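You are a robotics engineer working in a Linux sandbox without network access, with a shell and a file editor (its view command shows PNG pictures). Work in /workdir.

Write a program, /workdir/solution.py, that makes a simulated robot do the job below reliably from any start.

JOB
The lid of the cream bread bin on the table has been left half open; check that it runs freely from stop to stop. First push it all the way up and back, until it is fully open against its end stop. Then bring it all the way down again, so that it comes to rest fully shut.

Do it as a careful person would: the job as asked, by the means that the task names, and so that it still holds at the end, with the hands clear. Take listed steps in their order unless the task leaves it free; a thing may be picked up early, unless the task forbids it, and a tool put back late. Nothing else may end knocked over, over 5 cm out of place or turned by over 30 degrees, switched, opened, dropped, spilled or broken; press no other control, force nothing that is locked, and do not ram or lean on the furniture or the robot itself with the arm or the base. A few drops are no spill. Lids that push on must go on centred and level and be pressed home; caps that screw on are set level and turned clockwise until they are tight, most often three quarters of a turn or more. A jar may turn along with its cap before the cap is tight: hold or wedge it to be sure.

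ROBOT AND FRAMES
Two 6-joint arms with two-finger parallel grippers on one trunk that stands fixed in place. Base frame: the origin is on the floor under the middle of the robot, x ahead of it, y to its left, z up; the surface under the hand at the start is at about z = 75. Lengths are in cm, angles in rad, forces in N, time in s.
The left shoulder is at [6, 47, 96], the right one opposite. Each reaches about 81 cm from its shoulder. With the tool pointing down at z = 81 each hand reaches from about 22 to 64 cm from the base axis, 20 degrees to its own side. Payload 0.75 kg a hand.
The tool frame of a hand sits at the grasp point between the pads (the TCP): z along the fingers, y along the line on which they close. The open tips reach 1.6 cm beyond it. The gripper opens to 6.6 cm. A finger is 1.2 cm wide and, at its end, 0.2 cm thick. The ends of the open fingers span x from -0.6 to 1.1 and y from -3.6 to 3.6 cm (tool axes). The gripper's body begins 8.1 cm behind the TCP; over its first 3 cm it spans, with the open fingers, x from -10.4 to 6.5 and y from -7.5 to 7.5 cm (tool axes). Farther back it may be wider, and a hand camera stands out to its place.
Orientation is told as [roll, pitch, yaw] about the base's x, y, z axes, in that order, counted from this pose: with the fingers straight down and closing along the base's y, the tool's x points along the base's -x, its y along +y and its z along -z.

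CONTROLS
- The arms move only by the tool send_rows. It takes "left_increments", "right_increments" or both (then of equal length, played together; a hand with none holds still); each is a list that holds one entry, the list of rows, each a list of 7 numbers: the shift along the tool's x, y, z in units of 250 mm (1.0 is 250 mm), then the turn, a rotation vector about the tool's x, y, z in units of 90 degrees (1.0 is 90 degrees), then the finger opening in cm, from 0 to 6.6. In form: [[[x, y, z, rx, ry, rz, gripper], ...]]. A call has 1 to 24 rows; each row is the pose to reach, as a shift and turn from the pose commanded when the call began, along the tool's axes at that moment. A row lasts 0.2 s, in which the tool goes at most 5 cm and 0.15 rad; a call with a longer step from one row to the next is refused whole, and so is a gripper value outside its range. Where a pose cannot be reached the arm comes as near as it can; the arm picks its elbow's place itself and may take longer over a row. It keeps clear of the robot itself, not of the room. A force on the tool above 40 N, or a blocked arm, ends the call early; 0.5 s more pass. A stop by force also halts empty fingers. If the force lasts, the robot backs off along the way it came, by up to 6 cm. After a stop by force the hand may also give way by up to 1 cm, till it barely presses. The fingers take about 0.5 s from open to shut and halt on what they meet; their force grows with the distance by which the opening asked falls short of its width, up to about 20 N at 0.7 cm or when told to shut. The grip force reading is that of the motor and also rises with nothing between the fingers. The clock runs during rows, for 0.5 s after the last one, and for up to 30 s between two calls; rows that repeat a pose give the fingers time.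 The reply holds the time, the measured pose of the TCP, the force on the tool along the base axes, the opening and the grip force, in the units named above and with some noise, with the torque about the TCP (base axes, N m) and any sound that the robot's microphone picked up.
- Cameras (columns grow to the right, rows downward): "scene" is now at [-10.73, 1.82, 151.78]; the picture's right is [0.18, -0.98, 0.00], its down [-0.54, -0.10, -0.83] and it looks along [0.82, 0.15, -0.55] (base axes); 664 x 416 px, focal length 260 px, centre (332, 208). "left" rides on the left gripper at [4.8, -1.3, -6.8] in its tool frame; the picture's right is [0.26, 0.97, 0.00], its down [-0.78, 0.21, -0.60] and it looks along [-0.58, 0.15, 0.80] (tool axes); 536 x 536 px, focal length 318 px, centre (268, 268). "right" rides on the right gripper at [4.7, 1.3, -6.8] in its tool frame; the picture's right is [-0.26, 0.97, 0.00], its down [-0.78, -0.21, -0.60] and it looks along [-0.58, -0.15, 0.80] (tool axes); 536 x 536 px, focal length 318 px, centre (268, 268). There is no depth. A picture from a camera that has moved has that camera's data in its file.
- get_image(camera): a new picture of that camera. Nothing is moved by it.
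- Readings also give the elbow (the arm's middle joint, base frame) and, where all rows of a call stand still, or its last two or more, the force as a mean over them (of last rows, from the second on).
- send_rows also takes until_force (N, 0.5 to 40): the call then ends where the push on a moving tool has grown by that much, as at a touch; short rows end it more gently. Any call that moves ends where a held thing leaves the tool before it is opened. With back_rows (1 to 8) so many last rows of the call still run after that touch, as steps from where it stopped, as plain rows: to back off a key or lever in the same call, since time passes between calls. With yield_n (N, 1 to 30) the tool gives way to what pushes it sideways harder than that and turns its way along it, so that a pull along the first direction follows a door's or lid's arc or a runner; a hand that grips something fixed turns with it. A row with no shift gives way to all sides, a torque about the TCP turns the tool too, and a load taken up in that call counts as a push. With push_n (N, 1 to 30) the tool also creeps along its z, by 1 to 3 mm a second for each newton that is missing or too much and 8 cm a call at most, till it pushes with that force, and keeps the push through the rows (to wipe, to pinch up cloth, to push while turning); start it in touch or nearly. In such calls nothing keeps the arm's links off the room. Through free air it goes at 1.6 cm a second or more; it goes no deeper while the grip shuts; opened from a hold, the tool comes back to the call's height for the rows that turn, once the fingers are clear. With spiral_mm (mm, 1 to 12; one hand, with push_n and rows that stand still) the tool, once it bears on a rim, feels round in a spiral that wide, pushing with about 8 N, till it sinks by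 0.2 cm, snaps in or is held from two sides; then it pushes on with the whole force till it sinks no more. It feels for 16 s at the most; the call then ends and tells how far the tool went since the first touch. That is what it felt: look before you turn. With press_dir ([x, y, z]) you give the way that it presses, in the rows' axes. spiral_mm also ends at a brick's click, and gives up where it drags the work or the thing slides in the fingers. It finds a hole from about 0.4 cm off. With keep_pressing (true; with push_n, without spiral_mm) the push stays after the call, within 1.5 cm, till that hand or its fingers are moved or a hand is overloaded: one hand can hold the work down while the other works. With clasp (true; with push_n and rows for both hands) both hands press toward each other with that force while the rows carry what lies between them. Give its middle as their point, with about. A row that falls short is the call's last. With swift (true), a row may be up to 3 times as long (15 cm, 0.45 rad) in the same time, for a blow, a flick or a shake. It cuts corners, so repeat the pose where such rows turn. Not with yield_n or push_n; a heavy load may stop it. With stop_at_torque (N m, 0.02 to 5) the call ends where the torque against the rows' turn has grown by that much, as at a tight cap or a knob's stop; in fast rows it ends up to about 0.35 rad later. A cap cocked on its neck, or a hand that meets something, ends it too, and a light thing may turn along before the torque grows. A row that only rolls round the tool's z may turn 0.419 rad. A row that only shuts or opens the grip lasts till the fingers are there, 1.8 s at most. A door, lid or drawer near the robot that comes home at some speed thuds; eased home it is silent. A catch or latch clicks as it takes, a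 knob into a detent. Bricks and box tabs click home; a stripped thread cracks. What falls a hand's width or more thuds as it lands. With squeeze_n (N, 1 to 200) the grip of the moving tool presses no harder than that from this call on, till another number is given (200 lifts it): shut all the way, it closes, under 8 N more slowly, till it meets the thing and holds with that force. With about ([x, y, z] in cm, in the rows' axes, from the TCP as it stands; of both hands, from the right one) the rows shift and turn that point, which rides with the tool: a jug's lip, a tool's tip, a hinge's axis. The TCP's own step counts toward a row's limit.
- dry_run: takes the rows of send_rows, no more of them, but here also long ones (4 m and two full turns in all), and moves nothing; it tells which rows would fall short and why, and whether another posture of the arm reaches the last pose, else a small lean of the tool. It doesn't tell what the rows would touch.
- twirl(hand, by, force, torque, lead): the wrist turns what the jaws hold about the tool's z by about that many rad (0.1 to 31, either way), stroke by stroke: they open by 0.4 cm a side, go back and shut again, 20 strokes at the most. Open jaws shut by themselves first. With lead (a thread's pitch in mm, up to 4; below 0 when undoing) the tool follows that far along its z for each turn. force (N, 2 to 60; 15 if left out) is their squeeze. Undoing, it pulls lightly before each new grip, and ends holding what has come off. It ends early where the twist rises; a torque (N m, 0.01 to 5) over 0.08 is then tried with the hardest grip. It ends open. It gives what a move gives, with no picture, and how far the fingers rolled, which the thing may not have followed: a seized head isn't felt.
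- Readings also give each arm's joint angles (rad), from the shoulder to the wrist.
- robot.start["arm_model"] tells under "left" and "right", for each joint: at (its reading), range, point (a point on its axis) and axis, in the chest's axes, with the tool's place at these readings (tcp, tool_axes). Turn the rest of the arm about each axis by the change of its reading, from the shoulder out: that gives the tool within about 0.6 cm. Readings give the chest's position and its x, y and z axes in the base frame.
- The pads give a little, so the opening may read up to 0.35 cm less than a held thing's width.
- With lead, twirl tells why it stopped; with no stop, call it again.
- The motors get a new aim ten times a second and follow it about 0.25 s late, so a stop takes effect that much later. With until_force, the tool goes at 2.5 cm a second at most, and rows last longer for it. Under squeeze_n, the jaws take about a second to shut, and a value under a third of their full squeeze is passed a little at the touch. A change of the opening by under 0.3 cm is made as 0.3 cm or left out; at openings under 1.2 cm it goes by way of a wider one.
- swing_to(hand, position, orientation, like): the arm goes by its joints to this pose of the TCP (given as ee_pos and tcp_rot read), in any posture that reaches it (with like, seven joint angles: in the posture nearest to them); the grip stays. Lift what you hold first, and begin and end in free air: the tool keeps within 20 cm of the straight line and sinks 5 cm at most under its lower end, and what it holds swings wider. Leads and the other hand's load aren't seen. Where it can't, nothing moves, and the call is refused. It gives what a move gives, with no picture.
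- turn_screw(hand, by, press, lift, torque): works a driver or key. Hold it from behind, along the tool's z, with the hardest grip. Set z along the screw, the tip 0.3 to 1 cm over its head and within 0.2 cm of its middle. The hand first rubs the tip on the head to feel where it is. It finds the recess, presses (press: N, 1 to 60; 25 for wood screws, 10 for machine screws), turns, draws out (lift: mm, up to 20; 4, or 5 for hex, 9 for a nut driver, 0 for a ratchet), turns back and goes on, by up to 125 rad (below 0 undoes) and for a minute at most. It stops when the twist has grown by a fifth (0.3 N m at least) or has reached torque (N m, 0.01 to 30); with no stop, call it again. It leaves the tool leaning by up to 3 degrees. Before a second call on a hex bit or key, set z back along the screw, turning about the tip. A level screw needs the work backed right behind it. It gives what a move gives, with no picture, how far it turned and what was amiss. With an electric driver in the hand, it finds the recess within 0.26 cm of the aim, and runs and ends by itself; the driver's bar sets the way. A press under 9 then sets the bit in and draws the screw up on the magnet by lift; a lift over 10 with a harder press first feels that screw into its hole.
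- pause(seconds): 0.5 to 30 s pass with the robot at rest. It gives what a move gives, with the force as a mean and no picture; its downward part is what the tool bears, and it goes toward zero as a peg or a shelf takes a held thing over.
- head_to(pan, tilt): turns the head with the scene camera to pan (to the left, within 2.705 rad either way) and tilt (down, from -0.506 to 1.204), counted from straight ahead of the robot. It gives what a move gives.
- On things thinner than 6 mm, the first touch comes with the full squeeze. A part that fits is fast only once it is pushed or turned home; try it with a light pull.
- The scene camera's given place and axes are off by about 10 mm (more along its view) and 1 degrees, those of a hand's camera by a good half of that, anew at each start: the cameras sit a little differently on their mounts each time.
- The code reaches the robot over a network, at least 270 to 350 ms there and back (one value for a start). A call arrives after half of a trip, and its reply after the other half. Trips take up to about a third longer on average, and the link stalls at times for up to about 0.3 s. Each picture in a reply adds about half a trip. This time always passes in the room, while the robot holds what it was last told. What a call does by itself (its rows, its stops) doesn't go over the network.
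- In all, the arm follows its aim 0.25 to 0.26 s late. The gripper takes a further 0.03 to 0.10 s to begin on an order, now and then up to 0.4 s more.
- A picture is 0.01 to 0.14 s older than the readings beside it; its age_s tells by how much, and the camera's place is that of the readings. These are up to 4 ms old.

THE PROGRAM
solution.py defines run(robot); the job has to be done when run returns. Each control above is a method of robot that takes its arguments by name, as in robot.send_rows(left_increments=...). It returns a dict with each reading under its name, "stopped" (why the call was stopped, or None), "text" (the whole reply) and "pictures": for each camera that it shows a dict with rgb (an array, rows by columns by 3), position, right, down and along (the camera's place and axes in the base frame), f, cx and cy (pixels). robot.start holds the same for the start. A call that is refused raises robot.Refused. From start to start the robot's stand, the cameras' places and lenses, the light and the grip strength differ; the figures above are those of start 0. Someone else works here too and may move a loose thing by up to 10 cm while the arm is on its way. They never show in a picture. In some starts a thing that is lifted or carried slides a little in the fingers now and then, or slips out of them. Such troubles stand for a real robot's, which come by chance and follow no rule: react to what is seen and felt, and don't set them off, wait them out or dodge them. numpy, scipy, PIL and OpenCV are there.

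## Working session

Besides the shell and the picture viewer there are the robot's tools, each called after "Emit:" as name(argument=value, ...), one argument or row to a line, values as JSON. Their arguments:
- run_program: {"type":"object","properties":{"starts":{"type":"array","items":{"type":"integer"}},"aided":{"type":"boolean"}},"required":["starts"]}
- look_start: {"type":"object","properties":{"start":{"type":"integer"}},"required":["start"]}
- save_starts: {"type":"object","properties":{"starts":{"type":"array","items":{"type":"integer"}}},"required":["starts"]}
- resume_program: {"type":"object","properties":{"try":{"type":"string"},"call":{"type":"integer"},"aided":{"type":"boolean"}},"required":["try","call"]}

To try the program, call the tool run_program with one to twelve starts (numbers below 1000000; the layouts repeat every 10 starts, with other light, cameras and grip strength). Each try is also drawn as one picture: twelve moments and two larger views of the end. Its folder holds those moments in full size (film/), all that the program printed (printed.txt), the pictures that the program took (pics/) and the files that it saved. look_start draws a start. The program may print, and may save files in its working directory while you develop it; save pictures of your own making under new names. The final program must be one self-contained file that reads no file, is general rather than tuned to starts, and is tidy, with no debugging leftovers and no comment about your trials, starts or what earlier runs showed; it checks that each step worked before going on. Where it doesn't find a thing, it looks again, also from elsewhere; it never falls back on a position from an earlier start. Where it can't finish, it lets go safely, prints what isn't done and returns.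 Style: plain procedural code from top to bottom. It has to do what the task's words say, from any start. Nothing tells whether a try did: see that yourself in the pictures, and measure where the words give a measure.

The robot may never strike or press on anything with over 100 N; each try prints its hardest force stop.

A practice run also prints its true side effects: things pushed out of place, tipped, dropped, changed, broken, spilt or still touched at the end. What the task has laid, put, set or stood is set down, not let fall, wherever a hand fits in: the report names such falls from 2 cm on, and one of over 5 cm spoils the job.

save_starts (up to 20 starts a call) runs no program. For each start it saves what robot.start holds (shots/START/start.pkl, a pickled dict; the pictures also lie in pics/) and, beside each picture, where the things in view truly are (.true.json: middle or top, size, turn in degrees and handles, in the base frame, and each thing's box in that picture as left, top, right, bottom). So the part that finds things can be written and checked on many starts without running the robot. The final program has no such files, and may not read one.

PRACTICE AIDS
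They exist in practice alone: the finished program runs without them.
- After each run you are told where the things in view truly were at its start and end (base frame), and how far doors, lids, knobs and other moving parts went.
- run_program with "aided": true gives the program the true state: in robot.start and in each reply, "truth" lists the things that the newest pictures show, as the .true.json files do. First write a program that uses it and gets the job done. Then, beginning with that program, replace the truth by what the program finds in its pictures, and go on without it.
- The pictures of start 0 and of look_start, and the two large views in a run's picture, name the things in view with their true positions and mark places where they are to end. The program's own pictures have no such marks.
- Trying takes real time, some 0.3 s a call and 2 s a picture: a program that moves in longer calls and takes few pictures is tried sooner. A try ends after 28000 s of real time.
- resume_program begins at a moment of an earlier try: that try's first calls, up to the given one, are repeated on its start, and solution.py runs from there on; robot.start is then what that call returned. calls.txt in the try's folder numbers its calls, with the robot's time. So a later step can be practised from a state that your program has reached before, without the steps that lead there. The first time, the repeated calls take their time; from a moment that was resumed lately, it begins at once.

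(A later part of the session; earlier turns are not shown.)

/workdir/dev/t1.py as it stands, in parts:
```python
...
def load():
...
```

View /workdir/pics/a.png

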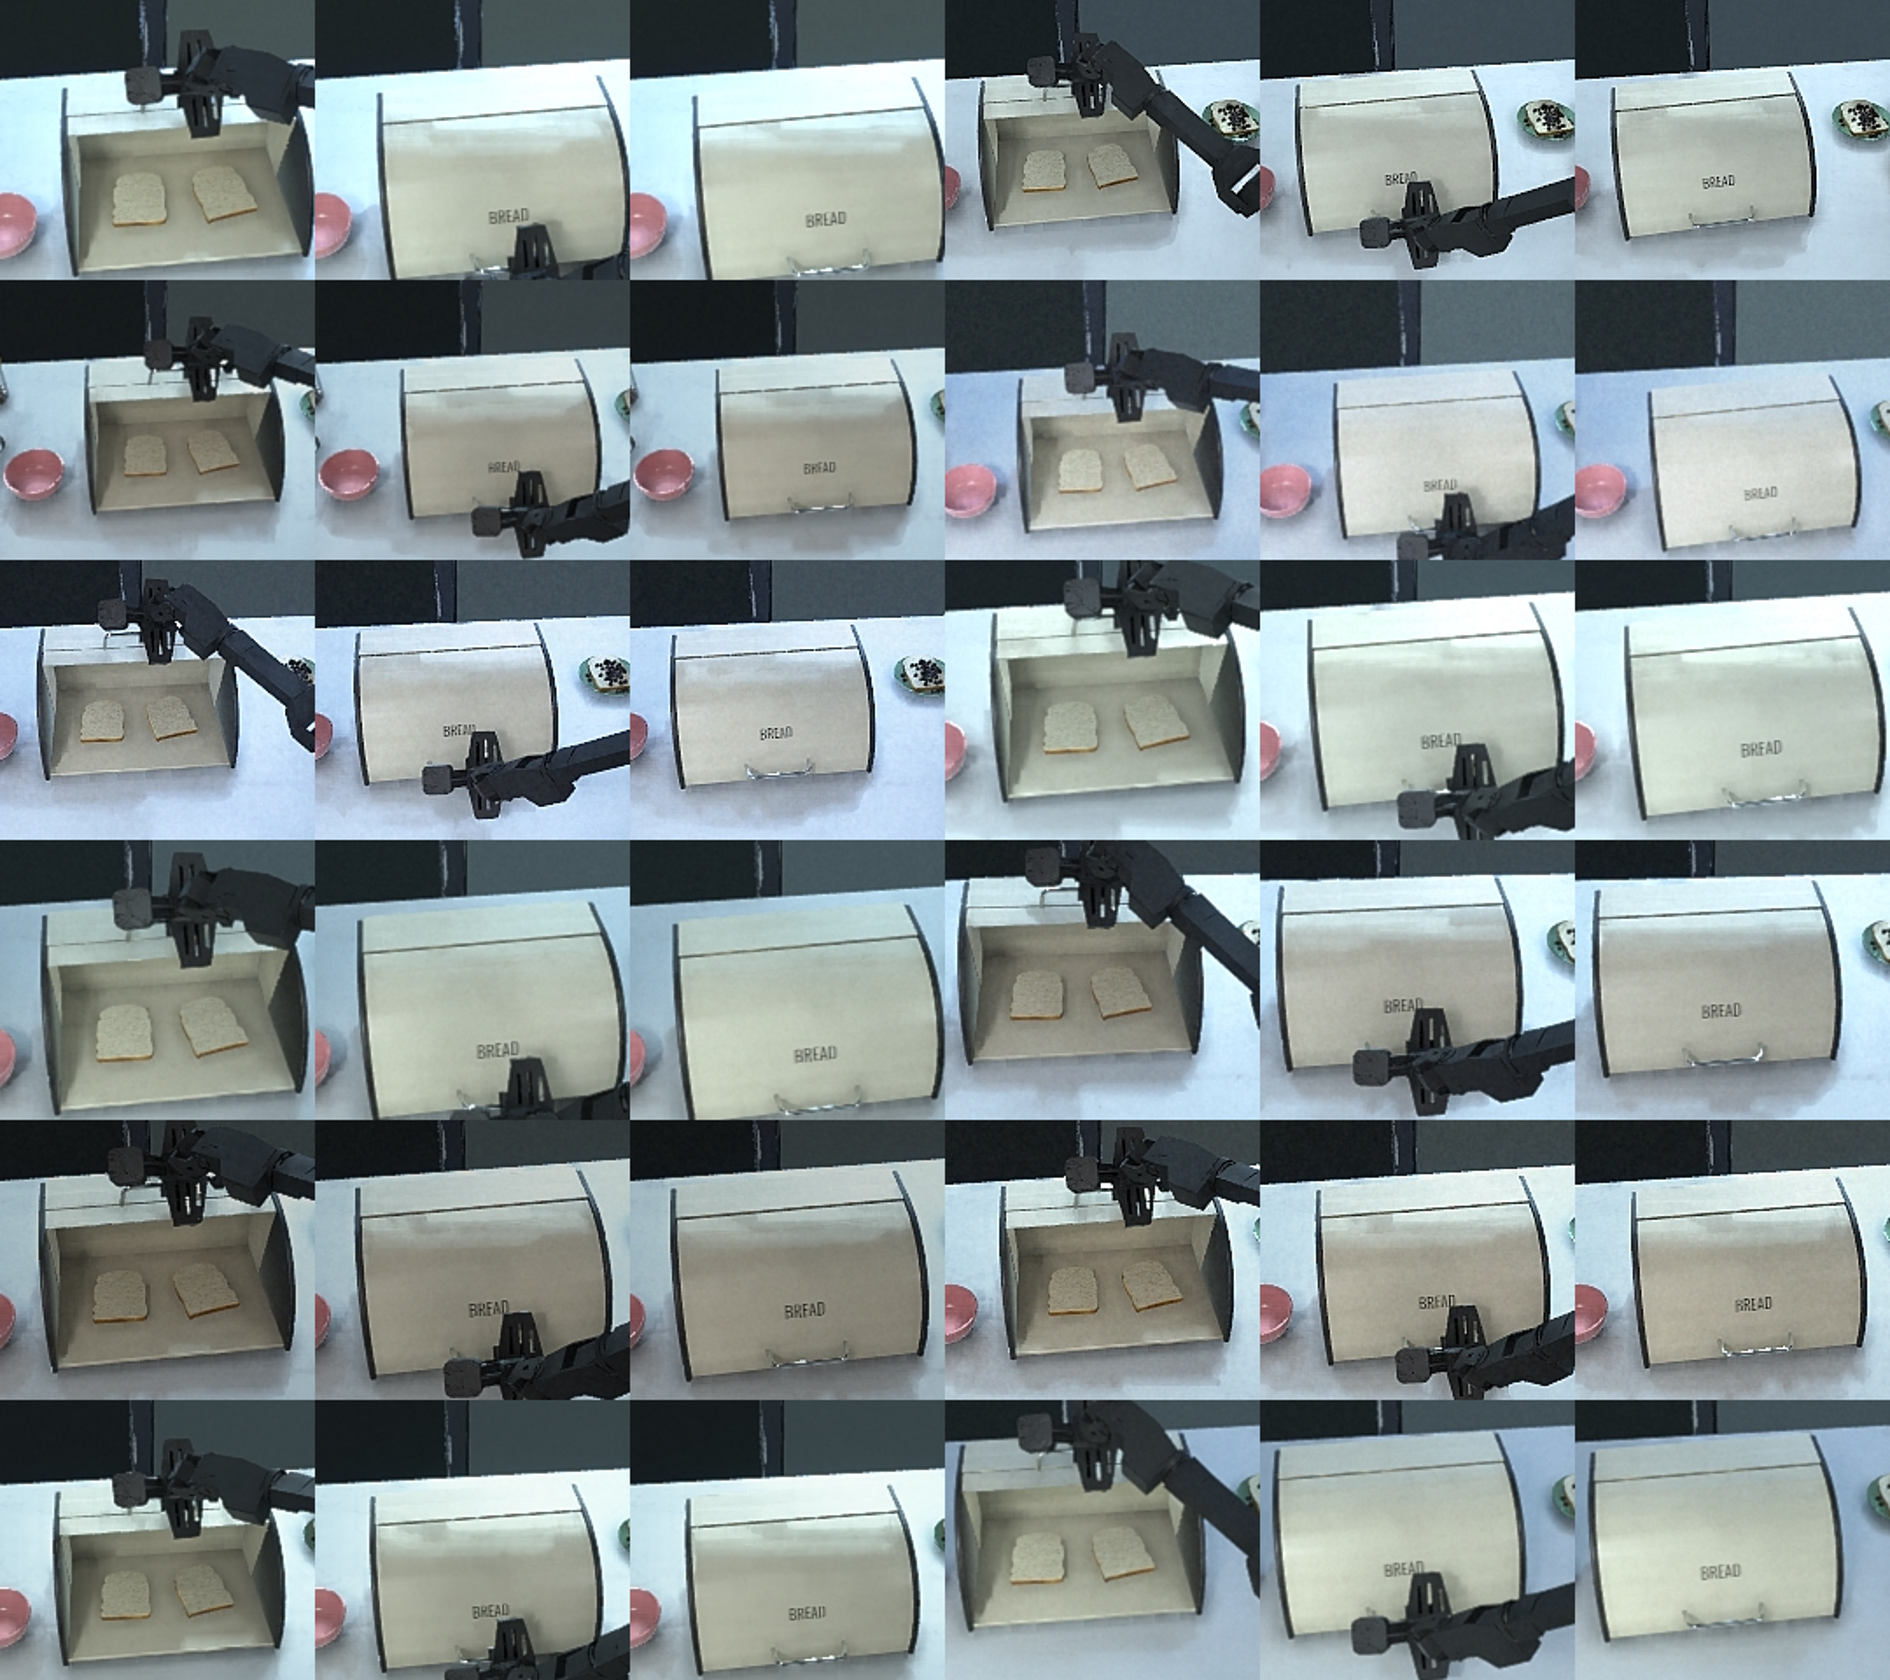

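View /workdir/pics/b.png

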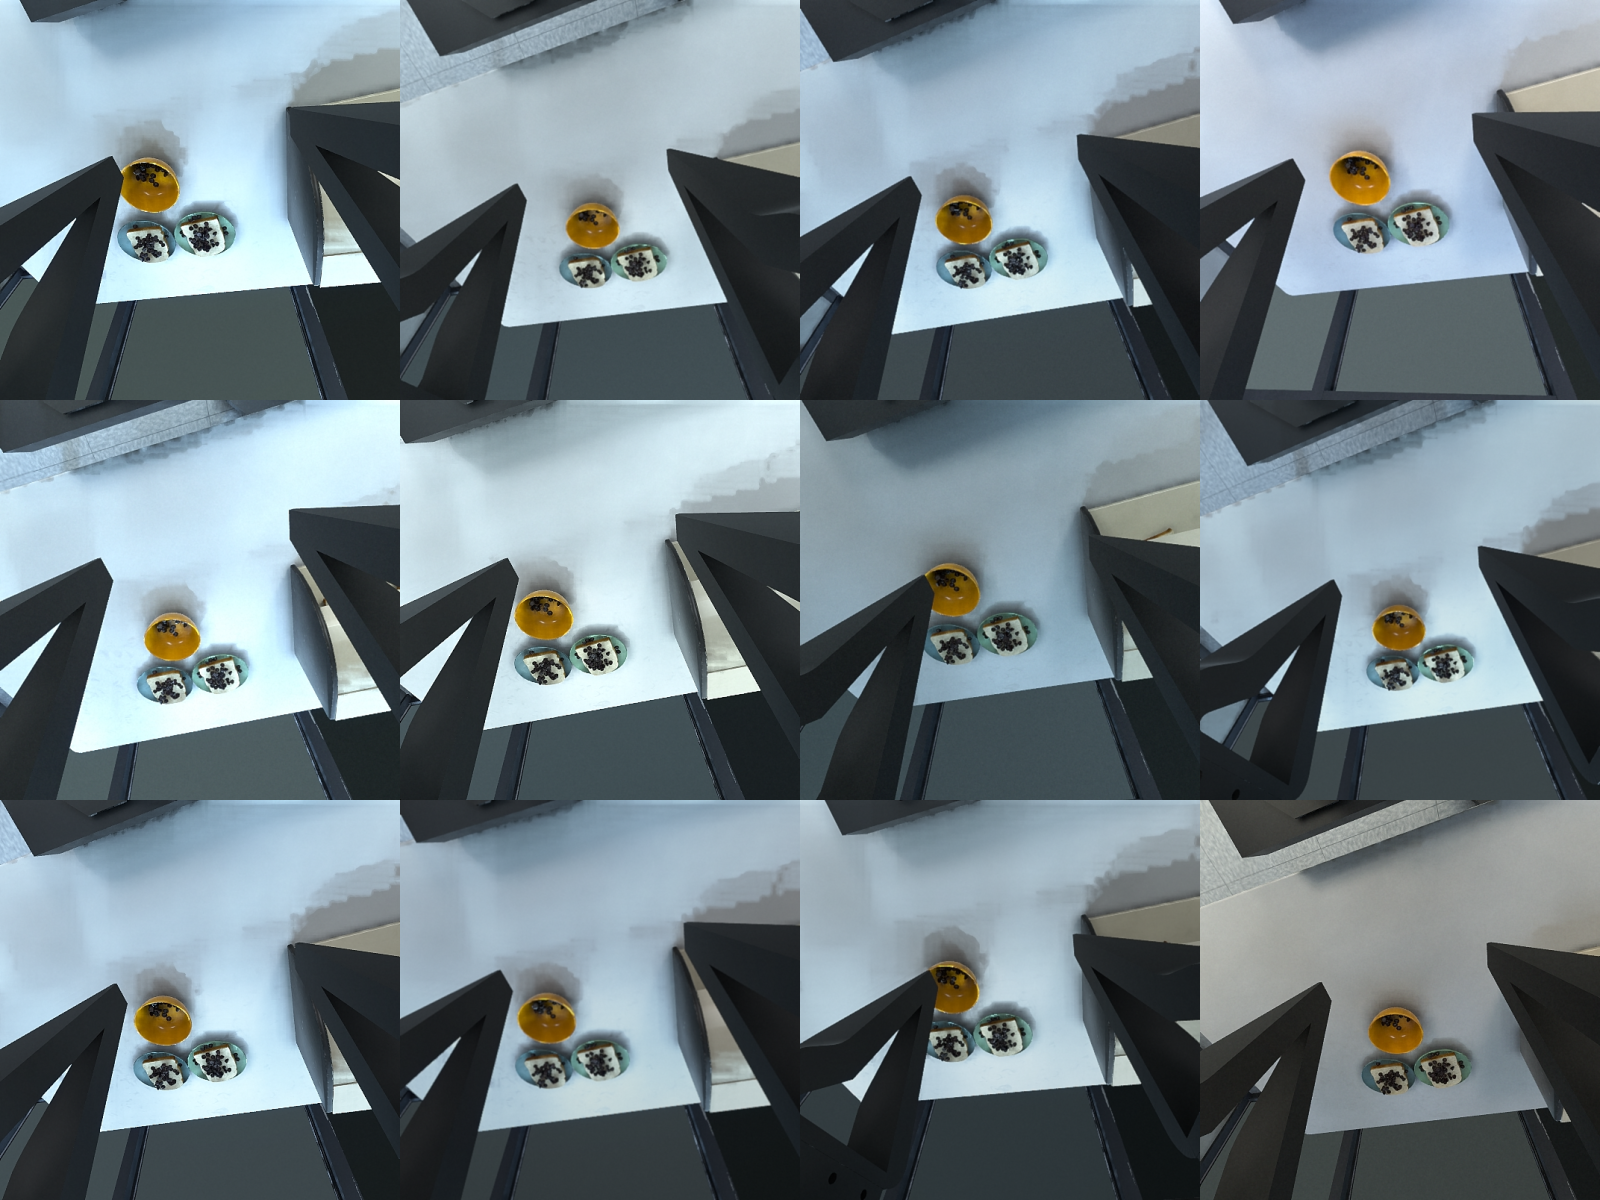

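```bash
cd /workdir; ls; ls dev runs; cat dev/base.py; cat dev/kin.py; cat solution.py
```

```text
dev
pics
runs
shots
solution.py
start0
dev:
S.pkl
an1.py
base.py
fit0.pkl
kin.py
t1.py
t2.py
vis.py

runs:
002_start0
003_start0
004_start1
004_start10
004_start11
004_start12
004_start2
004_start3
004_start4
004_start5
004_start6
004_start7
004_start8
004_start9
import numpy as np, pickle, time
from scipy.spatial.transform import Rotation as Rot
R0=np.diag([-1.,1,-1])
np.set_printoptions(precision=2,suppress=True,linewidth=170)
def tool(a,b,sgn):
    a,b=np.radians(a),np.radians(b)
    r=np.array([np.cos(a),0,-np.sin(a)]);e=np.array([0,1.,0])
    z=np.cos(b)*r+np.sin(b)*e; x=sgn*(np.cos(b)*e-np.sin(b)*r)
    return np.c_[x,np.cross(z,x),z]
def rpy(R): return [float(v) for v in Rot.from_matrix(R@R0).as_euler('xyz')]
def pose(r,h): return np.array(r[h+'_ee_pos']), Rot.from_euler('xyz',r[h+'_tcp_rot']).as_matrix()@R0
def rows(p0,Rr,poses,g):
    return [[[float(v) for v in np.r_[Rr.T@(p-p0)/25,Rot.from_matrix(Rr.T@R).as_rotvec()/(np.pi/2),g]] for p,R in poses]]
def show(tag,r,h='right'):
    print(tag,'t',r['t'],'pos',r[h+'_ee_pos'],'rot',r[h+'_tcp_rot'],'F',r[h+'_contact_force'],'g',r[h+'_grip_width'],r[h+'_grip_force'],'q',r[h+'_joint angles'],'stop',r['stopped'])
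LOG=[]
def snap(robot,cam,tag):
    r=robot.get_image(camera=cam); r['tag']=tag; LOG.append(r); pickle.dump(LOG,open('log.pkl','wb')); return r
import numpy as np, pickle
from scipy.spatial.transform import Rotation as Rot
from scipy.optimize import least_squares
R0=np.diag([-1.,1,-1])
def fk(m,q,chest=np.array([0,0,96.])):
    R=np.eye(3);t=np.zeros(3)
    for i in range(7):
        a=np.array(m['axis'][i]);
        if not a.any(): continue
        p=np.array(m['point'][i]); Ri=Rot.from_rotvec(a/np.linalg.norm(a)*(q[i]-m['at'][i])).as_matrix()
        t=t+R@(p-Ri@p); R=R@Ri
    return chest+R@np.array(m['tcp'])+t, R@np.array(m['tool_axes']).T
def ik(m,p,R,q0):
    idx=[0,1,3,4,5,6]
    lo=np.array(m['range'])[idx,0];hi=np.array(m['range'])[idx,1]
    def f(x):
        q=np.zeros(7);q[idx]=x
        pp,RR=fk(m,q)
        return np.r_[pp-p,20*Rot.from_matrix(RR@R.T).as_rotvec()]
    s=least_squares(f,np.clip(np.array(q0)[idx],lo+1e-3,hi-1e-3),bounds=(lo,hi))
    q=np.zeros(7);q[idx]=s.x
    return q,np.linalg.norm(s.fun)
def tool(a,b,sgn):
    # a: pitch down, b: yaw toward +y; sgn: +1 tool x toward +y
    r=np.array([np.cos(a),0,-np.sin(a)]);e=np.array([0,1.,0])
    z=np.cos(b)*r+np.sin(b)*e; x=sgn*(np.cos(b)*e-np.sin(b)*r)
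    return np.c_[x,np.cross(z,x),z]
if __name__=='__main__':
    np.set_printoptions(precision=2,suppress=True,linewidth=150)
    d=pickle.load(open('../shots/0/start.pkl','rb'));m=d['arm_model']['right']
    d2=pickle.load(open('../shots/4/start.pkl','rb'))
    print(fk(m,d2['right_joint angles']),d2['right_ee_pos'])
    for piv in ([54.5,-10,76],[64.5,-5,76]):
      for sgn in (1,-1):
        for b in (15,25,35):
          print(piv,sgn,b)
          q=np.array([0.7,0.3,0,1.4,0,0.8,0.7+sgn*1.57])
          for lid,a in ((0,30),(35,40),(78,45),(84,45),(84,55)):
            th=np.radians(12.2+lid);p=np.array(piv)+20.6*np.array([-np.cos(th),0,np.sin(th)])+[0,-2,0]
            q,e=ik(m,p,tool(np.radians(a),np.radians(b),sgn),q)
            print('   ',lid,a,q,round(e,2))
import numpy as np, pickle, time
from scipy.spatial.transform import Rotation as Rot
R0=np.diag([-1.,1,-1])
np.set_printoptions(precision=2,suppress=True,linewidth=170)
def tool(a,b,sgn):
    a,b=np.radians(a),np.radians(b)
    r=np.array([np.cos(a),0,-np.sin(a)]);e=np.array([0,1.,0])
    z=np.cos(b)*r+np.sin(b)*e; x=sgn*(np.cos(b)*e-np.sin(b)*r)
    return np.c_[x,np.cross(z,x),z]
def rpy(R): return [float(v) for v in Rot.from_matrix(R@R0).as_euler('xyz')]
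def pose(r,h): return np.array(r[h+'_ee_pos']), Rot.from_euler('xyz',r[h+'_tcp_rot']).as_matrix()@R0
def rows(p0,Rr,poses,g):
    return [[[float(v) for v in np.r_[Rr.T@(p-p0)/25,Rot.from_matrix(Rr.T@R).as_rotvec()/(np.pi/2),g]] for p,R in poses]]
def show(tag,r,h='right'):
    print(tag,'t',r['t'],'pos',r[h+'_ee_pos'],'rot',r[h+'_tcp_rot'],'F',r[h+'_contact_force'],'g',r[h+'_grip_width'],r[h+'_grip_force'],'q',r[h+'_joint angles'],'stop',r['stopped'])
LOG=[]
def snap(robot,cam,tag):
    r=robot.get_image(camera=cam); r['tag']=tag; LOG.append(r); pickle.dump(LOG,open('log.pkl','wb')); return r
def tr(r):
    d={t['name']:t for t in r['truth']}
    l=d.get('bread bin lid',{});b=d.get('bread bin',{})
    return l.get('now'),l.get('handles'),b.get('centre'),b.get('yaw'),b.get('tilt')
def run(robot):
    s=robot.start; s['tag']='start'; LOG.append(dict(s))
    r=robot.swing_to(hand='left',position=[28,38,112],orientation=[0,0,0])
    r=robot.swing_to(hand='right',position=[26,-40,112],orientation=[0,0,0])
    r=robot.head_to(pan=-0.1,tilt=0.8)
    snap(robot,'right','park')
    r=snap(robot,'scene','scene')
    def H(a):
        th=np.radians(12.2+a); return piv+20.6*np.array([-np.cos(th),0,np.sin(th)])+[0,-1,0]
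    R=tool(46,12,-1)
    for d,dy in ((20,-8),(11,-2)):
        piv=np.array([t for t in r['truth'] if t['name']=='bread bin lid'][0]['pivot'])
        cmd=H(35)-d*R[:,2]+[0,dy,0]
        r=robot.swing_to(hand='right',position=list(map(float,cmd)),orientation=rpy(R))
        r=snap(robot,'right','pre%d'%d); r['cmd']=(cmd,R); print(d,tr(r))
    def go(ps,g,**k):
        nonlocal cmd
        r=robot.send_rows(right_increments=rows(cmd,R,[(p,R) for p in ps],g),**k); cmd=ps[-1]
        r['cmd']=(cmd,R); r['tag']='move'; LOG.append(r)
        p,_=pose(r,'right')
        print('  meas-cmd',p-cmd,'ang %.1f rad %.2f'%(np.degrees(np.arctan2(p[2]-piv[2],piv[0]-p[0]))-12.2,np.hypot(p[2]-piv[2],p[0]-piv[0])),'F',r['right_contact_force'],'g',r['right_grip_width'],r['stopped'],tr(r))
        return r
    off=np.array([0.4,0.4,0.7])
    r=go(list(np.linspace(cmd,H(35)+off-5*R[:,2],6)[1:]),6.6)
    r=snap(robot,'right','near')
    piv=np.array([t for t in r['truth'] if t['name']=='bread bin lid'][0]['pivot'])
    r=go(list(np.linspace(cmd,H(35)+off+0.2*R[:,2],6)[1:]),4.0)
    r=go([cmd]*3,0.0)
    r=snap(robot,'scene','grip')
    a=35
    for b in [42,50,58,66,72,75,77,79,81,82.5]:
        print(b,end=''); r=go([H(x)+[0,0,0.4] for x in np.linspace(a,b,5)[1:]],0.0); a=b
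        if b in (72,82.5): snap(robot,'scene','sup%d'%b)
        if r['stopped']: print(r['text']); return
    for b in [76,68,60,52,44,36,28,20,12,6,2,-2,-5]:
        print(b,end=''); r=go([H(x)+[0,0,0.2] for x in np.linspace(a,b,5)[1:]],0.0); a=b
        if b in (6,-5): snap(robot,'scene','sdn%d'%b)
        if r['stopped']: print(r['text']); return
    r=go([cmd]*3,2.5)
    r=go(list(np.linspace(cmd,cmd-12*R[:,2],8)[1:]),2.5)
    r=go([cmd]*3,6.6)
    snap(robot,'right','end')
    r=robot.swing_to(hand='right',position=[26,-40,112],orientation=[0,0,0])
    r=snap(robot,'scene','send'); print(tr(r))
```

```bash
cd /workdir; cat dev/vis.py; cat dev/t1.py; cat dev/t2.py; cat dev/an1.py
```

```text
import numpy as np, cv2
from scipy.optimize import least_squares
from scipy.spatial.transform import Rotation as Rot
S=dict(lid_r=16.8,half=18.1,rim_r=16.95,rim_y=18.55,tube=0.42,floor_x=-16.7,floor_z=-0.5,back_x=8.6,back_z=17.2,seam_x=0.3,seam_z=16.8,edge_a=0.0,edge_r=16.8,bar=0.4,bar_r=20.6,bar_a=12.2,seam=0.15)
X,Y,Z=np.eye(3)
def radial(deg):
    a=np.radians(deg); return np.stack([-np.cos(a),0*a,np.sin(a)],-1)
def channels(rgb):
    f=cv2.GaussianBlur(rgb.astype(np.float32),(0,0),0.7)
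    g=f.mean(2)
    return np.dstack([g/255,((f[...,0]+f[...,1])/2-f[...,2])/(g+30)])
def outline(lid,eye,S=S):
    """rows: point, direction along, direction across, channel weights, on lid, group"""
    parts=[]
    def add(name,p,along,across,w,moves=False):
        n=len(p); parts.append((name,p,np.broadcast_to(along,(n,3)),np.broadcast_to(across,(n,3)),np.tile(w,(n,1)),np.full(n,moves)))
    span=np.linspace(-17,17,35)[:,None]*Y
    add('floor',span+[S['floor_x'],0,S['floor_z']],Y,X,[0,20])
    add('back',span+[S['back_x'],0,S['back_z']],Y,-X,[2,15])
    for s in (-1,1):
        add('seam',span[::2]+[S['seam_x']+s*S['seam'],0,S['seam_z']],Y,s*X,[15,0])
    if lid>6: add('edge',span+S['edge_r']*radial(lid+S['edge_a']),Y,radial(lid+90),[6,-20],True)
    c=S['bar_r']*radial(lid+S['bar_a']); side=np.cross(Y,c-eye); side/=np.linalg.norm(side)
    for s in (-1,1):
        add('bar',np.linspace(-4.5,4.5,15)[:,None]*Y+c+s*S['bar']*side,Y,s*side,[0,20],True)
    for s in (-1,1):
        a=np.arange(3,90,3.5); a=a[radial(a)@eye>20]
        if s*eye[1]<18:
            b=a[a>lid+3]
            add('rim',S['lid_r']*radial(b)+s*S['half']*Y,radial(b+90),-s*Y,[6,0])
            c=S['rim_r']*radial(a)+s*S['rim_y']*Y; side=s*np.cross(radial(a+90),eye-c); side/=np.linalg.norm(side,axis=1,keepdims=True)
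            side*=np.sign(s*side[:,1:2])
            add('outer',c+S['tube']*side,radial(a+90),side,[6,0])
    names=np.concatenate([[p[0]]*len(p[1]) for p in parts])
    return [names]+[np.concatenate([p[i] for p in parts]) for i in range(1,6)]
def cam(pic): return np.array(pic['position'],float),np.array([pic['right'],pic['down'],pic['along']],float)
def view(pic,pivot,st):
    """st[K,8] -> rotation [K,3,3], shift [K,3] from bin frame to camera frame"""
    P,A=cam(pic); pivot=P if pivot is None else pivot
    E=Rot.from_rotvec(np.radians(st[:,5:8])).as_matrix(); B=Rot.from_euler('z',st[:,3:4],degrees=True).as_matrix()
    M=A@E.transpose(0,2,1)
    return M@B, np.einsum('kij,kj->ki',M,st[:,:3]-pivot)-A@(P-pivot)
def eye_of(pic,pivot,st):
    R,t=view(pic,pivot,st[None]); return -R[0].T@t[0]
def project(pic,pivot,st,pts,moves,lid0):
    R,t=view(pic,pivot,st)
    L=Rot.from_euler('y',st[:,4:5]-lid0,degrees=True).as_matrix()
    q=np.where(moves[:,None],pts@L.transpose(0,2,1),pts)@R.transpose(0,2,1)+t[:,None]
    return q[...,:2]/np.maximum(q[...,2:],1)*pic['f']+[pic['cx']-0.5,pic['cy']-0.5]
def sample(img,uv):
    sh=uv.shape[:-1]; u=uv.reshape(sh[0],-1,2).astype(np.float32)
    return cv2.remap(img,u,None,cv2.INTER_LINEAR,borderMode=cv2.BORDER_CONSTANT,borderValue=(np.nan,np.nan)).reshape(*sh,2)
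def score(img,pic,pivot,st,o,lid0,gap):
    _,p,al,ac,w,mv=o
    d=sample(img,project(pic,pivot,st,p+gap*ac,mv,lid0))-sample(img,project(pic,pivot,st,p-gap*ac,mv,lid0))
    return np.tanh(np.nan_to_num((d*w).sum(-1))/2).sum(-1)
def match(img,pic,pivot,st,o,W):
    _,p,al,ac,w,mv=o
    uv,u1,u2=(project(pic,pivot,st[None],x,mv,st[4])[0] for x in (p,p+0.1*al,p+0.1*ac))
    t=u1-uv; t/=np.linalg.norm(t,axis=1,keepdims=True); n=t[:,::-1]*[1,-1]; n*=np.sign(((u2-uv)*n).sum(1))[:,None]
    k=np.arange(-W-1,W+1.01,0.25)
    pr=(sample(img,uv[:,None,None]+k[:,None,None]*n[:,None,None]+np.arange(-2,3)[:,None]*t[:,None,None]).mean(2)*w[:,None]).sum(-1)
    g=pr[:,8:]-pr[:,:-8]; seen=np.isfinite(g).all(1); g=np.nan_to_num(g)
    i=g.argmax(1); top=g.max(1)
    near=np.clip(g-0.7*top[:,None],0,None)*(abs(np.arange(g.shape[1])-i[:,None])<=6)
    off=(near*k[4:-4]).sum(1)/np.maximum(near.sum(1),1e-9)
    ok=seen&(top>0.2)&(i>0)&(i<g.shape[1]-1)
    return uv+off[:,None]*n,n,ok,seen,top
def refine(img,pic,pivot,st,prior,sig,S=S,Ws=(6,4,3,2)):
    for W in Ws:
        o=outline(st[4],eye_of(pic,pivot,st),S); tg,n,ok,seen,top=match(img,pic,pivot,st,o,W); lid0=st[4]
        def res(x): return ((project(pic,pivot,x,o[1],o[5],lid0)-tg)*n).sum(-1)[:,ok]
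        for it in range(6):
            r=res(st+np.vstack([np.zeros(8),np.eye(8)*1e-3])); J=(r[1:]-r[0]).T/1e-3; r=r[0]
            wt=1/(1+(r/(W/3))**2)**2/4
            st=st-np.linalg.solve(J.T@(wt[:,None]*J)+np.diag(sig**-2.),J.T@(wt*r)+(st-prior)/sig**2)
    r=np.full(len(ok),np.nan); r[ok]=res(st[None])[0]
    return st,(o,tg,n,ok,seen,r,top,lid0)
def search(img,pic,pivot,prior,sig,gaps,rng):
    st=prior.copy(); cov=np.diag((1.3*sig)**2.)
    for gap in gaps:
        eye=eye_of(pic,pivot,st); o=outline(st[4],eye); b=cv2.GaussianBlur(img,(0,0),0.5*gap*pic['f']/np.linalg.norm(eye)); lid0=st[4]
        for it in range(4):
            c=rng.multivariate_normal(st,cov,1000)
            sc=score(b,pic,pivot,c,o,lid0,gap)-0.5*(((c-prior)/sig)**2).sum(1)
            e=c[np.argsort(-sc)[:60]]; st=e.mean(0); cov=0.3*cov+0.9*np.cov(e.T)
    return st
def draw(pic,pivot,st,info,k=2):
    im=cv2.resize(np.ascontiguousarray(pic['rgb']),None,fx=k,fy=k,interpolation=cv2.INTER_CUBIC)
    o,tg,n,ok,seen,r,top,lid0=info
    uv=project(pic,pivot,st[None],o[1],o[5],lid0)[0]
    for u,g,rr in zip(uv,ok,r):
        if abs(u).max()<5000: cv2.circle(im,tuple(((u+0.5)*k).astype(int)),2,(0,255,0) if g and abs(rr)<1 else (255,160,0) if g else (255,0,0),-1)
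    return im
import pickle,time,glob
from vis import *
from PIL import Image
np.set_printoptions(precision=2,suppress=True,linewidth=200)
def truth(r):
    l=[t for t in r['truth'] if t['name']=='bread bin lid'][0]
    return np.r_[l['pivot'],np.degrees(np.arctan2(-l['axis'][0],l['axis'][1])),l['now'],0,0,0]
def tcp(pic,s0):
    # tcp from the camera's place
    return None
def load():
    D=[]
    for f in ['../runs/002_start0/log.pkl']+[f'../runs/004_start{s}/log.pkl' for s in range(1,13)]:
        for r in pickle.load(open(f,'rb')):
            if r['tag'] in('move','start','park'): continue
            for c,pic in r['pictures'].items():
                P,A=cam(pic)
                D.append(dict(name=f.split('/')[2]+'_'+r['tag'],cam=c,pic=pic,pivot=None if c=='scene' else P+8.4*A[2],true=truth(r),tag=r['tag']))
    return D
if __name__=='__main__':
    D=load(); rng=np.random.default_rng(0); out=[];ims=[]
    for d in D:
        if d['tag'] not in ('scene','pre20','pre11','v0','v1','v3','v4','w0','w2'): continue
        t0=time.time(); img=channels(d['pic']['rgb'])
        sig=np.array([2,2,1.2,1.5,1.5,1,1,1.]) if d['cam']=='scene' else np.array([2,2,1.2,1.5,1.5,4,4,4.])
        st=search(img,d['pic'],d['pivot'],d['true'],sig,(2,1.2,.7) if d['cam']=='scene' else (2.5,1.2,.6,.3),rng)
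        s1=st; st,info=refine(img,d['pic'],d['pivot'],st,d['true'],sig)
        o,tg,n,ok,seen,r,top,_=info
        print(d['name'],s1-d['true'],st-d['true'],'in %.2f'%((abs(r)<1).sum()/seen.sum()),'%.1f'%(time.time()-t0))
        d['st']=st; out.append(d)
        if d['cam']!='scene' and len(ims)<12: ims.append(draw(d['pic'],d['pivot'],st,info,1))
    pickle.dump(out,open('fit0.pkl','wb'))
    Image.fromarray(np.vstack([np.hstack(ims[i*4:i*4+4]) for i in range(3)])).save('../pics/a.png')
from t1 import *
import vis
D=load(); rng=np.random.default_rng(0)
D=[d for d in D if d['tag'] in ('scene','pre20','pre11','near','v0','v1','v2','v3','v4','v5','w0','w2','end','send','sup72','sdn6')]
for d in D:
    d['img']=channels(d['pic']['rgb'])
    d['sig']=np.array([1.2,1.2,1.2,.3,.06,1,1,1.]) if d['cam']=='scene' else np.array([1,1,1,.3,.06,3,3,3.])
    d['st']=search(d['img'],d['pic'],d['pivot'],d['true'],d['sig'],(2,1.2,.7) if d['cam']=='scene' else (2.5,1.2,.6,.3),rng)
keys=list(S); S0=np.array([S[k] for k in keys]); Ssig=np.array([{'bar_r':0.03,'bar_a':0.15,'rim_y':0.05,'edge_a':1}.get(k,0.5) for k in keys])
for rnd,W in enumerate((6,5,4,4,3,3,3,2.5,2.5,2.5,2.5)):
    H=np.diag(Ssig**-2.); g=(np.array([S[k] for k in keys])-S0)/Ssig**2; stats={}
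    for d in D:
        pic,pv=d['pic'],d['pivot']
        d['st'],info=refine(d['img'],pic,pv,d['st'],d['true'],d['sig'],S,(W,W))
        o,tg,n,ok,seen,r,top,lid0=info; st=d['st']; eye=eye_of(pic,pv,st); d['info']=info
        o=outline(st[4],eye,S); tg,n,ok,seen,top=match(d['img'],pic,pv,st,o,W)
        def res(x,o): return ((project(pic,pv,x,o[1],o[5],st[4])-tg)*n).sum(-1)[:,ok]
        r=res(st+np.vstack([np.zeros(8),np.eye(8)*1e-3]),o); J=(r[1:]-r[0]).T/1e-3; r=r[0]
        Js=np.array([(res(st[None],outline(st[4],eye,{**S,k:S[k]+1e-4}))[0]-r)/1e-4 for k in keys]).T
        wt=1/(1+(r/(W/3))**2)**2/4
        A=J.T@(wt[:,None]*J)+np.diag(d['sig']**-2.); B=J.T@(wt[:,None]*Js); gx=J.T@(wt*r)+(st-d['true'])/d['sig']**2
        H+=Js.T@(wt[:,None]*Js)-B.T@np.linalg.solve(A,B); g+=Js.T@(wt*r)-B.T@np.linalg.solve(A,gx); d['AB']=np.linalg.solve(A,B)
        for nm in set(o[0]): stats.setdefault((d['cam'],nm),[]).extend(r[o[0][ok]==nm])
    ds=-np.linalg.solve(H,g)
    for k,v in zip(keys,ds): S[k]+=v
    for d in D: d['st']=d['st']-d['AB']@ds
    print({k:round(float(v),2) for k,v in S.items()})
for k in sorted(stats): v=np.array(stats[k]); print(k,len(v),'med %.2f mad %.2f'%(np.median(v),np.median(abs(v))))
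for t in ('scene','send','pre20','pre11','near','end'):
    e=np.array([d['st']-d['true'] for d in D if d['tag']==t]); print(t,e.mean(0),e.std(0))
print(np.array([(abs(d['info'][5])<1).sum()/d['info'][4].sum() for d in D]))
ims=[draw(d['pic'],d['pivot'],d['st'],d['info'],1) for d in D if d['tag'] in('near','end')][:12]
Image.fromarray(np.vstack([np.hstack(ims[i*4:i*4+4]) for i in range(3)])).save('../pics/a.png')
pickle.dump(S,open('S.pkl','wb'))
import sys; from kin import *
np.set_printoptions(precision=3,suppress=True,linewidth=200)
for s in sys.argv[1:]:
    L=pickle.load(open(f'../runs/004_start{s}/log.pkl','rb')); m=L[0]['arm_model']['right']
    print('start',s)
    for r in L:
        if 'cmd' not in r or 'right_joint angles' not in r: continue
        q=np.array(r['right_joint angles']); qc,e=ik(m,*r['cmd'],q)
        lid=[t for t in r['truth'] if t['name']=='bread bin lid'][0]
        idx=[0,1,3,4,5,6]
        print(lid['now'],q[idx],(qc-q)[idx],round(e,2),r['right_contact_force'],np.array(r['right_ee_pos'])-lid['handles'][0], [l for l in r['text'].split('\n') if 'short' in l or 'sound' in l or 'heard' in l])
```

View /workdir/start0/pics/000_scene.png

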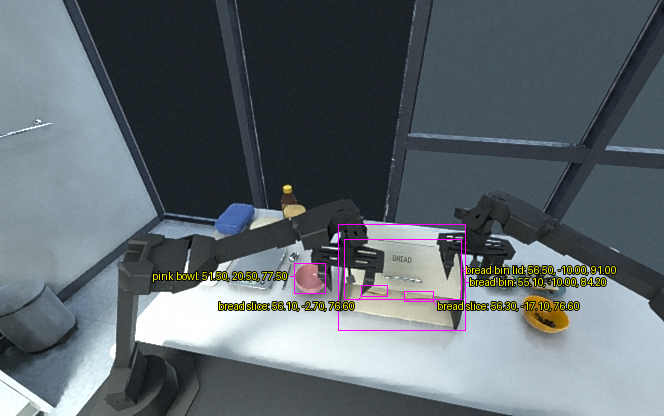

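```bash
cd /workdir/dev; cat > m1.py <<'E'
import pickle,numpy as np
from PIL import Image
ims=[]
for s in (1,2,3):
    L=pickle.load(open(f'../runs/004_start{s}/log.pkl','rb'))
    row=[]
    for t in ('park','pre20','pre11','near'):
        r=[r for r in L if r['tag']==t][0]
        row.append(r['pictures']['right']['rgb'])
    ims.append(np.hstack(row))
Image.fromarray(np.vstack(ims)).save('../pics/a.png')
L=pickle.load(open(f'../runs/004_start1/log.pkl','rb'))
print(L[0].keys()); print(L[0]['arm_model']['right']); print(L[0]['truth'])
print([r for r in L if r['tag']=='move'][3]['text'])
print({k:v for k,v in L[0]['pictures']['right'].items() if k!='rgb'})
E
python m1.py
```

```text
dict_keys(['stopped', 'text', 't', 'left_ee_pos', 'left_tcp_rot', 'left_contact_force', 'left_ft_torque', 'left_grip_width', 'left_grip_force', 'left_joint angles', 'left_elbow', 'right_ee_pos', 'right_tcp_rot', 'right_contact_force', 'right_ft_torque', 'right_grip_width', 'right_grip_force', 'right_joint angles', 'right_elbow', 'chest position', 'chest axes', 'head pan, tilt', 'truth', 'pictures', 'arm_model', 'tag'])
{'at': [0.44977, -0.00942, 0.0, 1.45578, 0.00017, 1.7078, 0.44663], 'range': [[-3.05433, 3.05433], [-1.81514, 1.22173], [0.0, 0.0], [0.03491, 3.10669], [-3.05433, 3.05433], [-1.8326, 2.19911], [-3.05433, 3.05433]], 'point': [[6.0, -47.0, -4.8], [6.0, -47.0, 0.0], [6.0, -47.0, 0.0], [11.11, -44.53, 30.05], [28.98, -35.91, 32.54], [37.92, -31.59, 33.78], [37.79, -31.65, 23.3]], 'axis': [[0.0, 0.0, 1.0], [-0.4347, 0.9006, 0.0], [0.0, 0.0, 0.0], [-0.4347, 0.9006, 0.0], [0.8936, 0.4313, 0.1241], [-0.4347, 0.9006, 0.0002], [-0.0115, -0.0053, -0.9999]], 'slides': [False, False, False, False, False, False, False], 'tcp': [37.69, -31.7, 13.8], 'tool_axes': [[-0.9999, -0.0022, 0.0107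], [-0.0023, 1.0, -0.0053], [-0.0107, -0.0053, -0.9999]]}
[{'name': 'bread bin lid', 'centre': [51.5, -10.0, 91.0], 'handles': [[40.5, -10.0, 91.1]], 'moves': 'turns', 'axis': [0.0, 1.0, 0.0], 'pivot': [54.5, -10.0, 76.0], 'now': 35.0, 'shut_open': [0.0, 78.0]}, {'name': 'bread bin', 'centre': [50.1, -10.0, 84.2], 'size': [38.0, 26.2, 18.5], 'yaw': -90.0, 'tilt': 0, 'foot_top_z': [75.0, 93.5]}, {'name': 'bread slice', 'centre': [51.1, -2.7, 76.6], 'corners': [[56.3, 0.5, 76.6], [45.8, 1.9, 77.0], [46.0, -6.8, 76.3], [56.2, -6.2, 77.1]], 'top_z': 77.2}, {'name': 'pink bowl', 'centre': [46.5, 20.5, 77.5], 'size': [12.1, 11.9, 5.0], 'yaw': -90.0, 'tilt': 0, 'foot_top_z': [75.0, 79.9]}, {'name': 'bread slice', 'centre': [51.3, -17.1, 76.6], 'corners': [[57.0, -19.7, 76.6], [55.3, -12.8, 76.6], [45.1, -13.7, 76.3], [46.8, -22.5, 76.5]], 'top_z': 77.2}, {'name': 'chocolate chip', 'centre': [45.2, -53.3, 76.0], 'size': [1.2, 1.1, 0.8], 'yaw': -33.0, 'tilt': 105, 'foot_top_z': [75.3, 76.8]}, {'name': 'chocolate chip', 'centre': [44.1, -53.7, 76.0], 'size': [1.2, 1.2, 0.7], 'yaw': 12.0, 'tilt': 10, 'foot_top_z': [75.5, 76.5]}, {'name': 'chocolate chip', 'centre': [43.9, -54.8, 76.0], 'size': [1.2, 1.1, 0.8], 'yaw': -25.0, 'tilt': 0, 'foot_top_z': [75.5, 76.4]}, {'name': 'chocolate chip', 'centre': [42.8, -55.3, 76.0], 'size': [1.2, 1.2, 0.8], 'yaw': -50.0, 'tilt': 8, 'foot_top_z': [75.5, 76.5]}, {'name': 'yellow bowl', 'centre': [45.6, -56.3, 77.5], 'size': [12.1, 11.9, 5.0], 'yaw': -90.0, 'tilt': 0, 'foot_top_z': [75.0, 79.9]}, {'name': 'chocolate chip', 'centre': [59.0, -47.7, 77.7], 'size': [1.2, 1.2, 0.7], 'yaw': -166.0, 'tilt': 0, 'foot_top_z': [77.3, 78.0]}, {'name': 'chocolate chip', 'centre': [41.8, -57.5, 76.7], 'size': [1.2, 1.2, 0.8], 'yaw': -122.0, 'tilt': 97, 'foot_top_z':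 [75.8, 77.6]}, {'name': 'chocolate chip', 'centre': [42.6, -57.2, 76.4], 'size': [1.1, 1.1, 0.8], 'yaw': -18.0, 'tilt': 139, 'foot_top_z': [75.7, 77.1]}, {'name': 'chocolate chip', 'centre': [42.7, -56.4, 76.0], 'size': [1.2, 1.2, 0.7], 'yaw': 175.0, 'tilt': 7, 'foot_top_z': [75.5, 76.4]}, {'name': 'chocolate chip', 'centre': [43.4, -57.7, 76.9], 'size': [1.1, 1.1, 0.8], 'yaw': 67.0, 'tilt': 110, 'foot_top_z': [76.2, 77.6]}, {'name': 'chocolate chip', 'centre': [60.1, -47.9, 77.9], 'size': [1.2, 1.1, 0.8], 'yaw': -147.0, 'tilt': 72, 'foot_top_z': [77.1, 78.7]}]
t: 18.0
left_ee_pos: [28.29, 37.76, 111.43]
left_tcp_rot: [0.009, 0.026, 0.002]
left_contact_force: [10.0, -6.1, 7.2]
left_ft_torque: [0.01, 0.29, 0.02]
left_grip_width: 6.61
left_grip_force: 0.1
left_joint angles: [0.391, -0.356, 0.0, 1.752, 0.003, 1.775, 0.391]
left_elbow: [1.49, 48.9, 126.21]
right_ee_pos: [41.5, -10.85, 91.66]
right_tcp_rot: [-0.749, -0.166, 1.695]
right_contact_force: [-8.9, -4.7, -2.8]
right_ft_torque: [0.7, -0.09, -0.24]
right_grip_width: 0.58
right_grip_force: 33.0
right_joint angles: [0.963, 0.291, 0.0, 1.88, -0.974, 0.541, 0.084]
right_elbow: [14.2, -35.3, 122.98]
right joints allow a turn about the tool's z of: [2.967, -2.967]
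chest position: [-0.02, 0.01, 96.0]
chest axes: [[1.0, 0.0, 0.0002], [0.0, 1.0, 0.0], [-0.0002, 0.0, 1.0]]
head pan, tilt: [-0.099, 0.799]
{'position': array([ 32.91, -30.48, 116.44]), 'right': array([ 0.2525,  0.9675, -0.0072]), 'down': array([ 0.7833, -0.2   ,  0.5884]), 'along': array([ 0.5679, -0.1542, -0.8085]), 'f': 317.6, 'cx': 268.0, 'cy': 268.0, 'age_s': 0.04}
```

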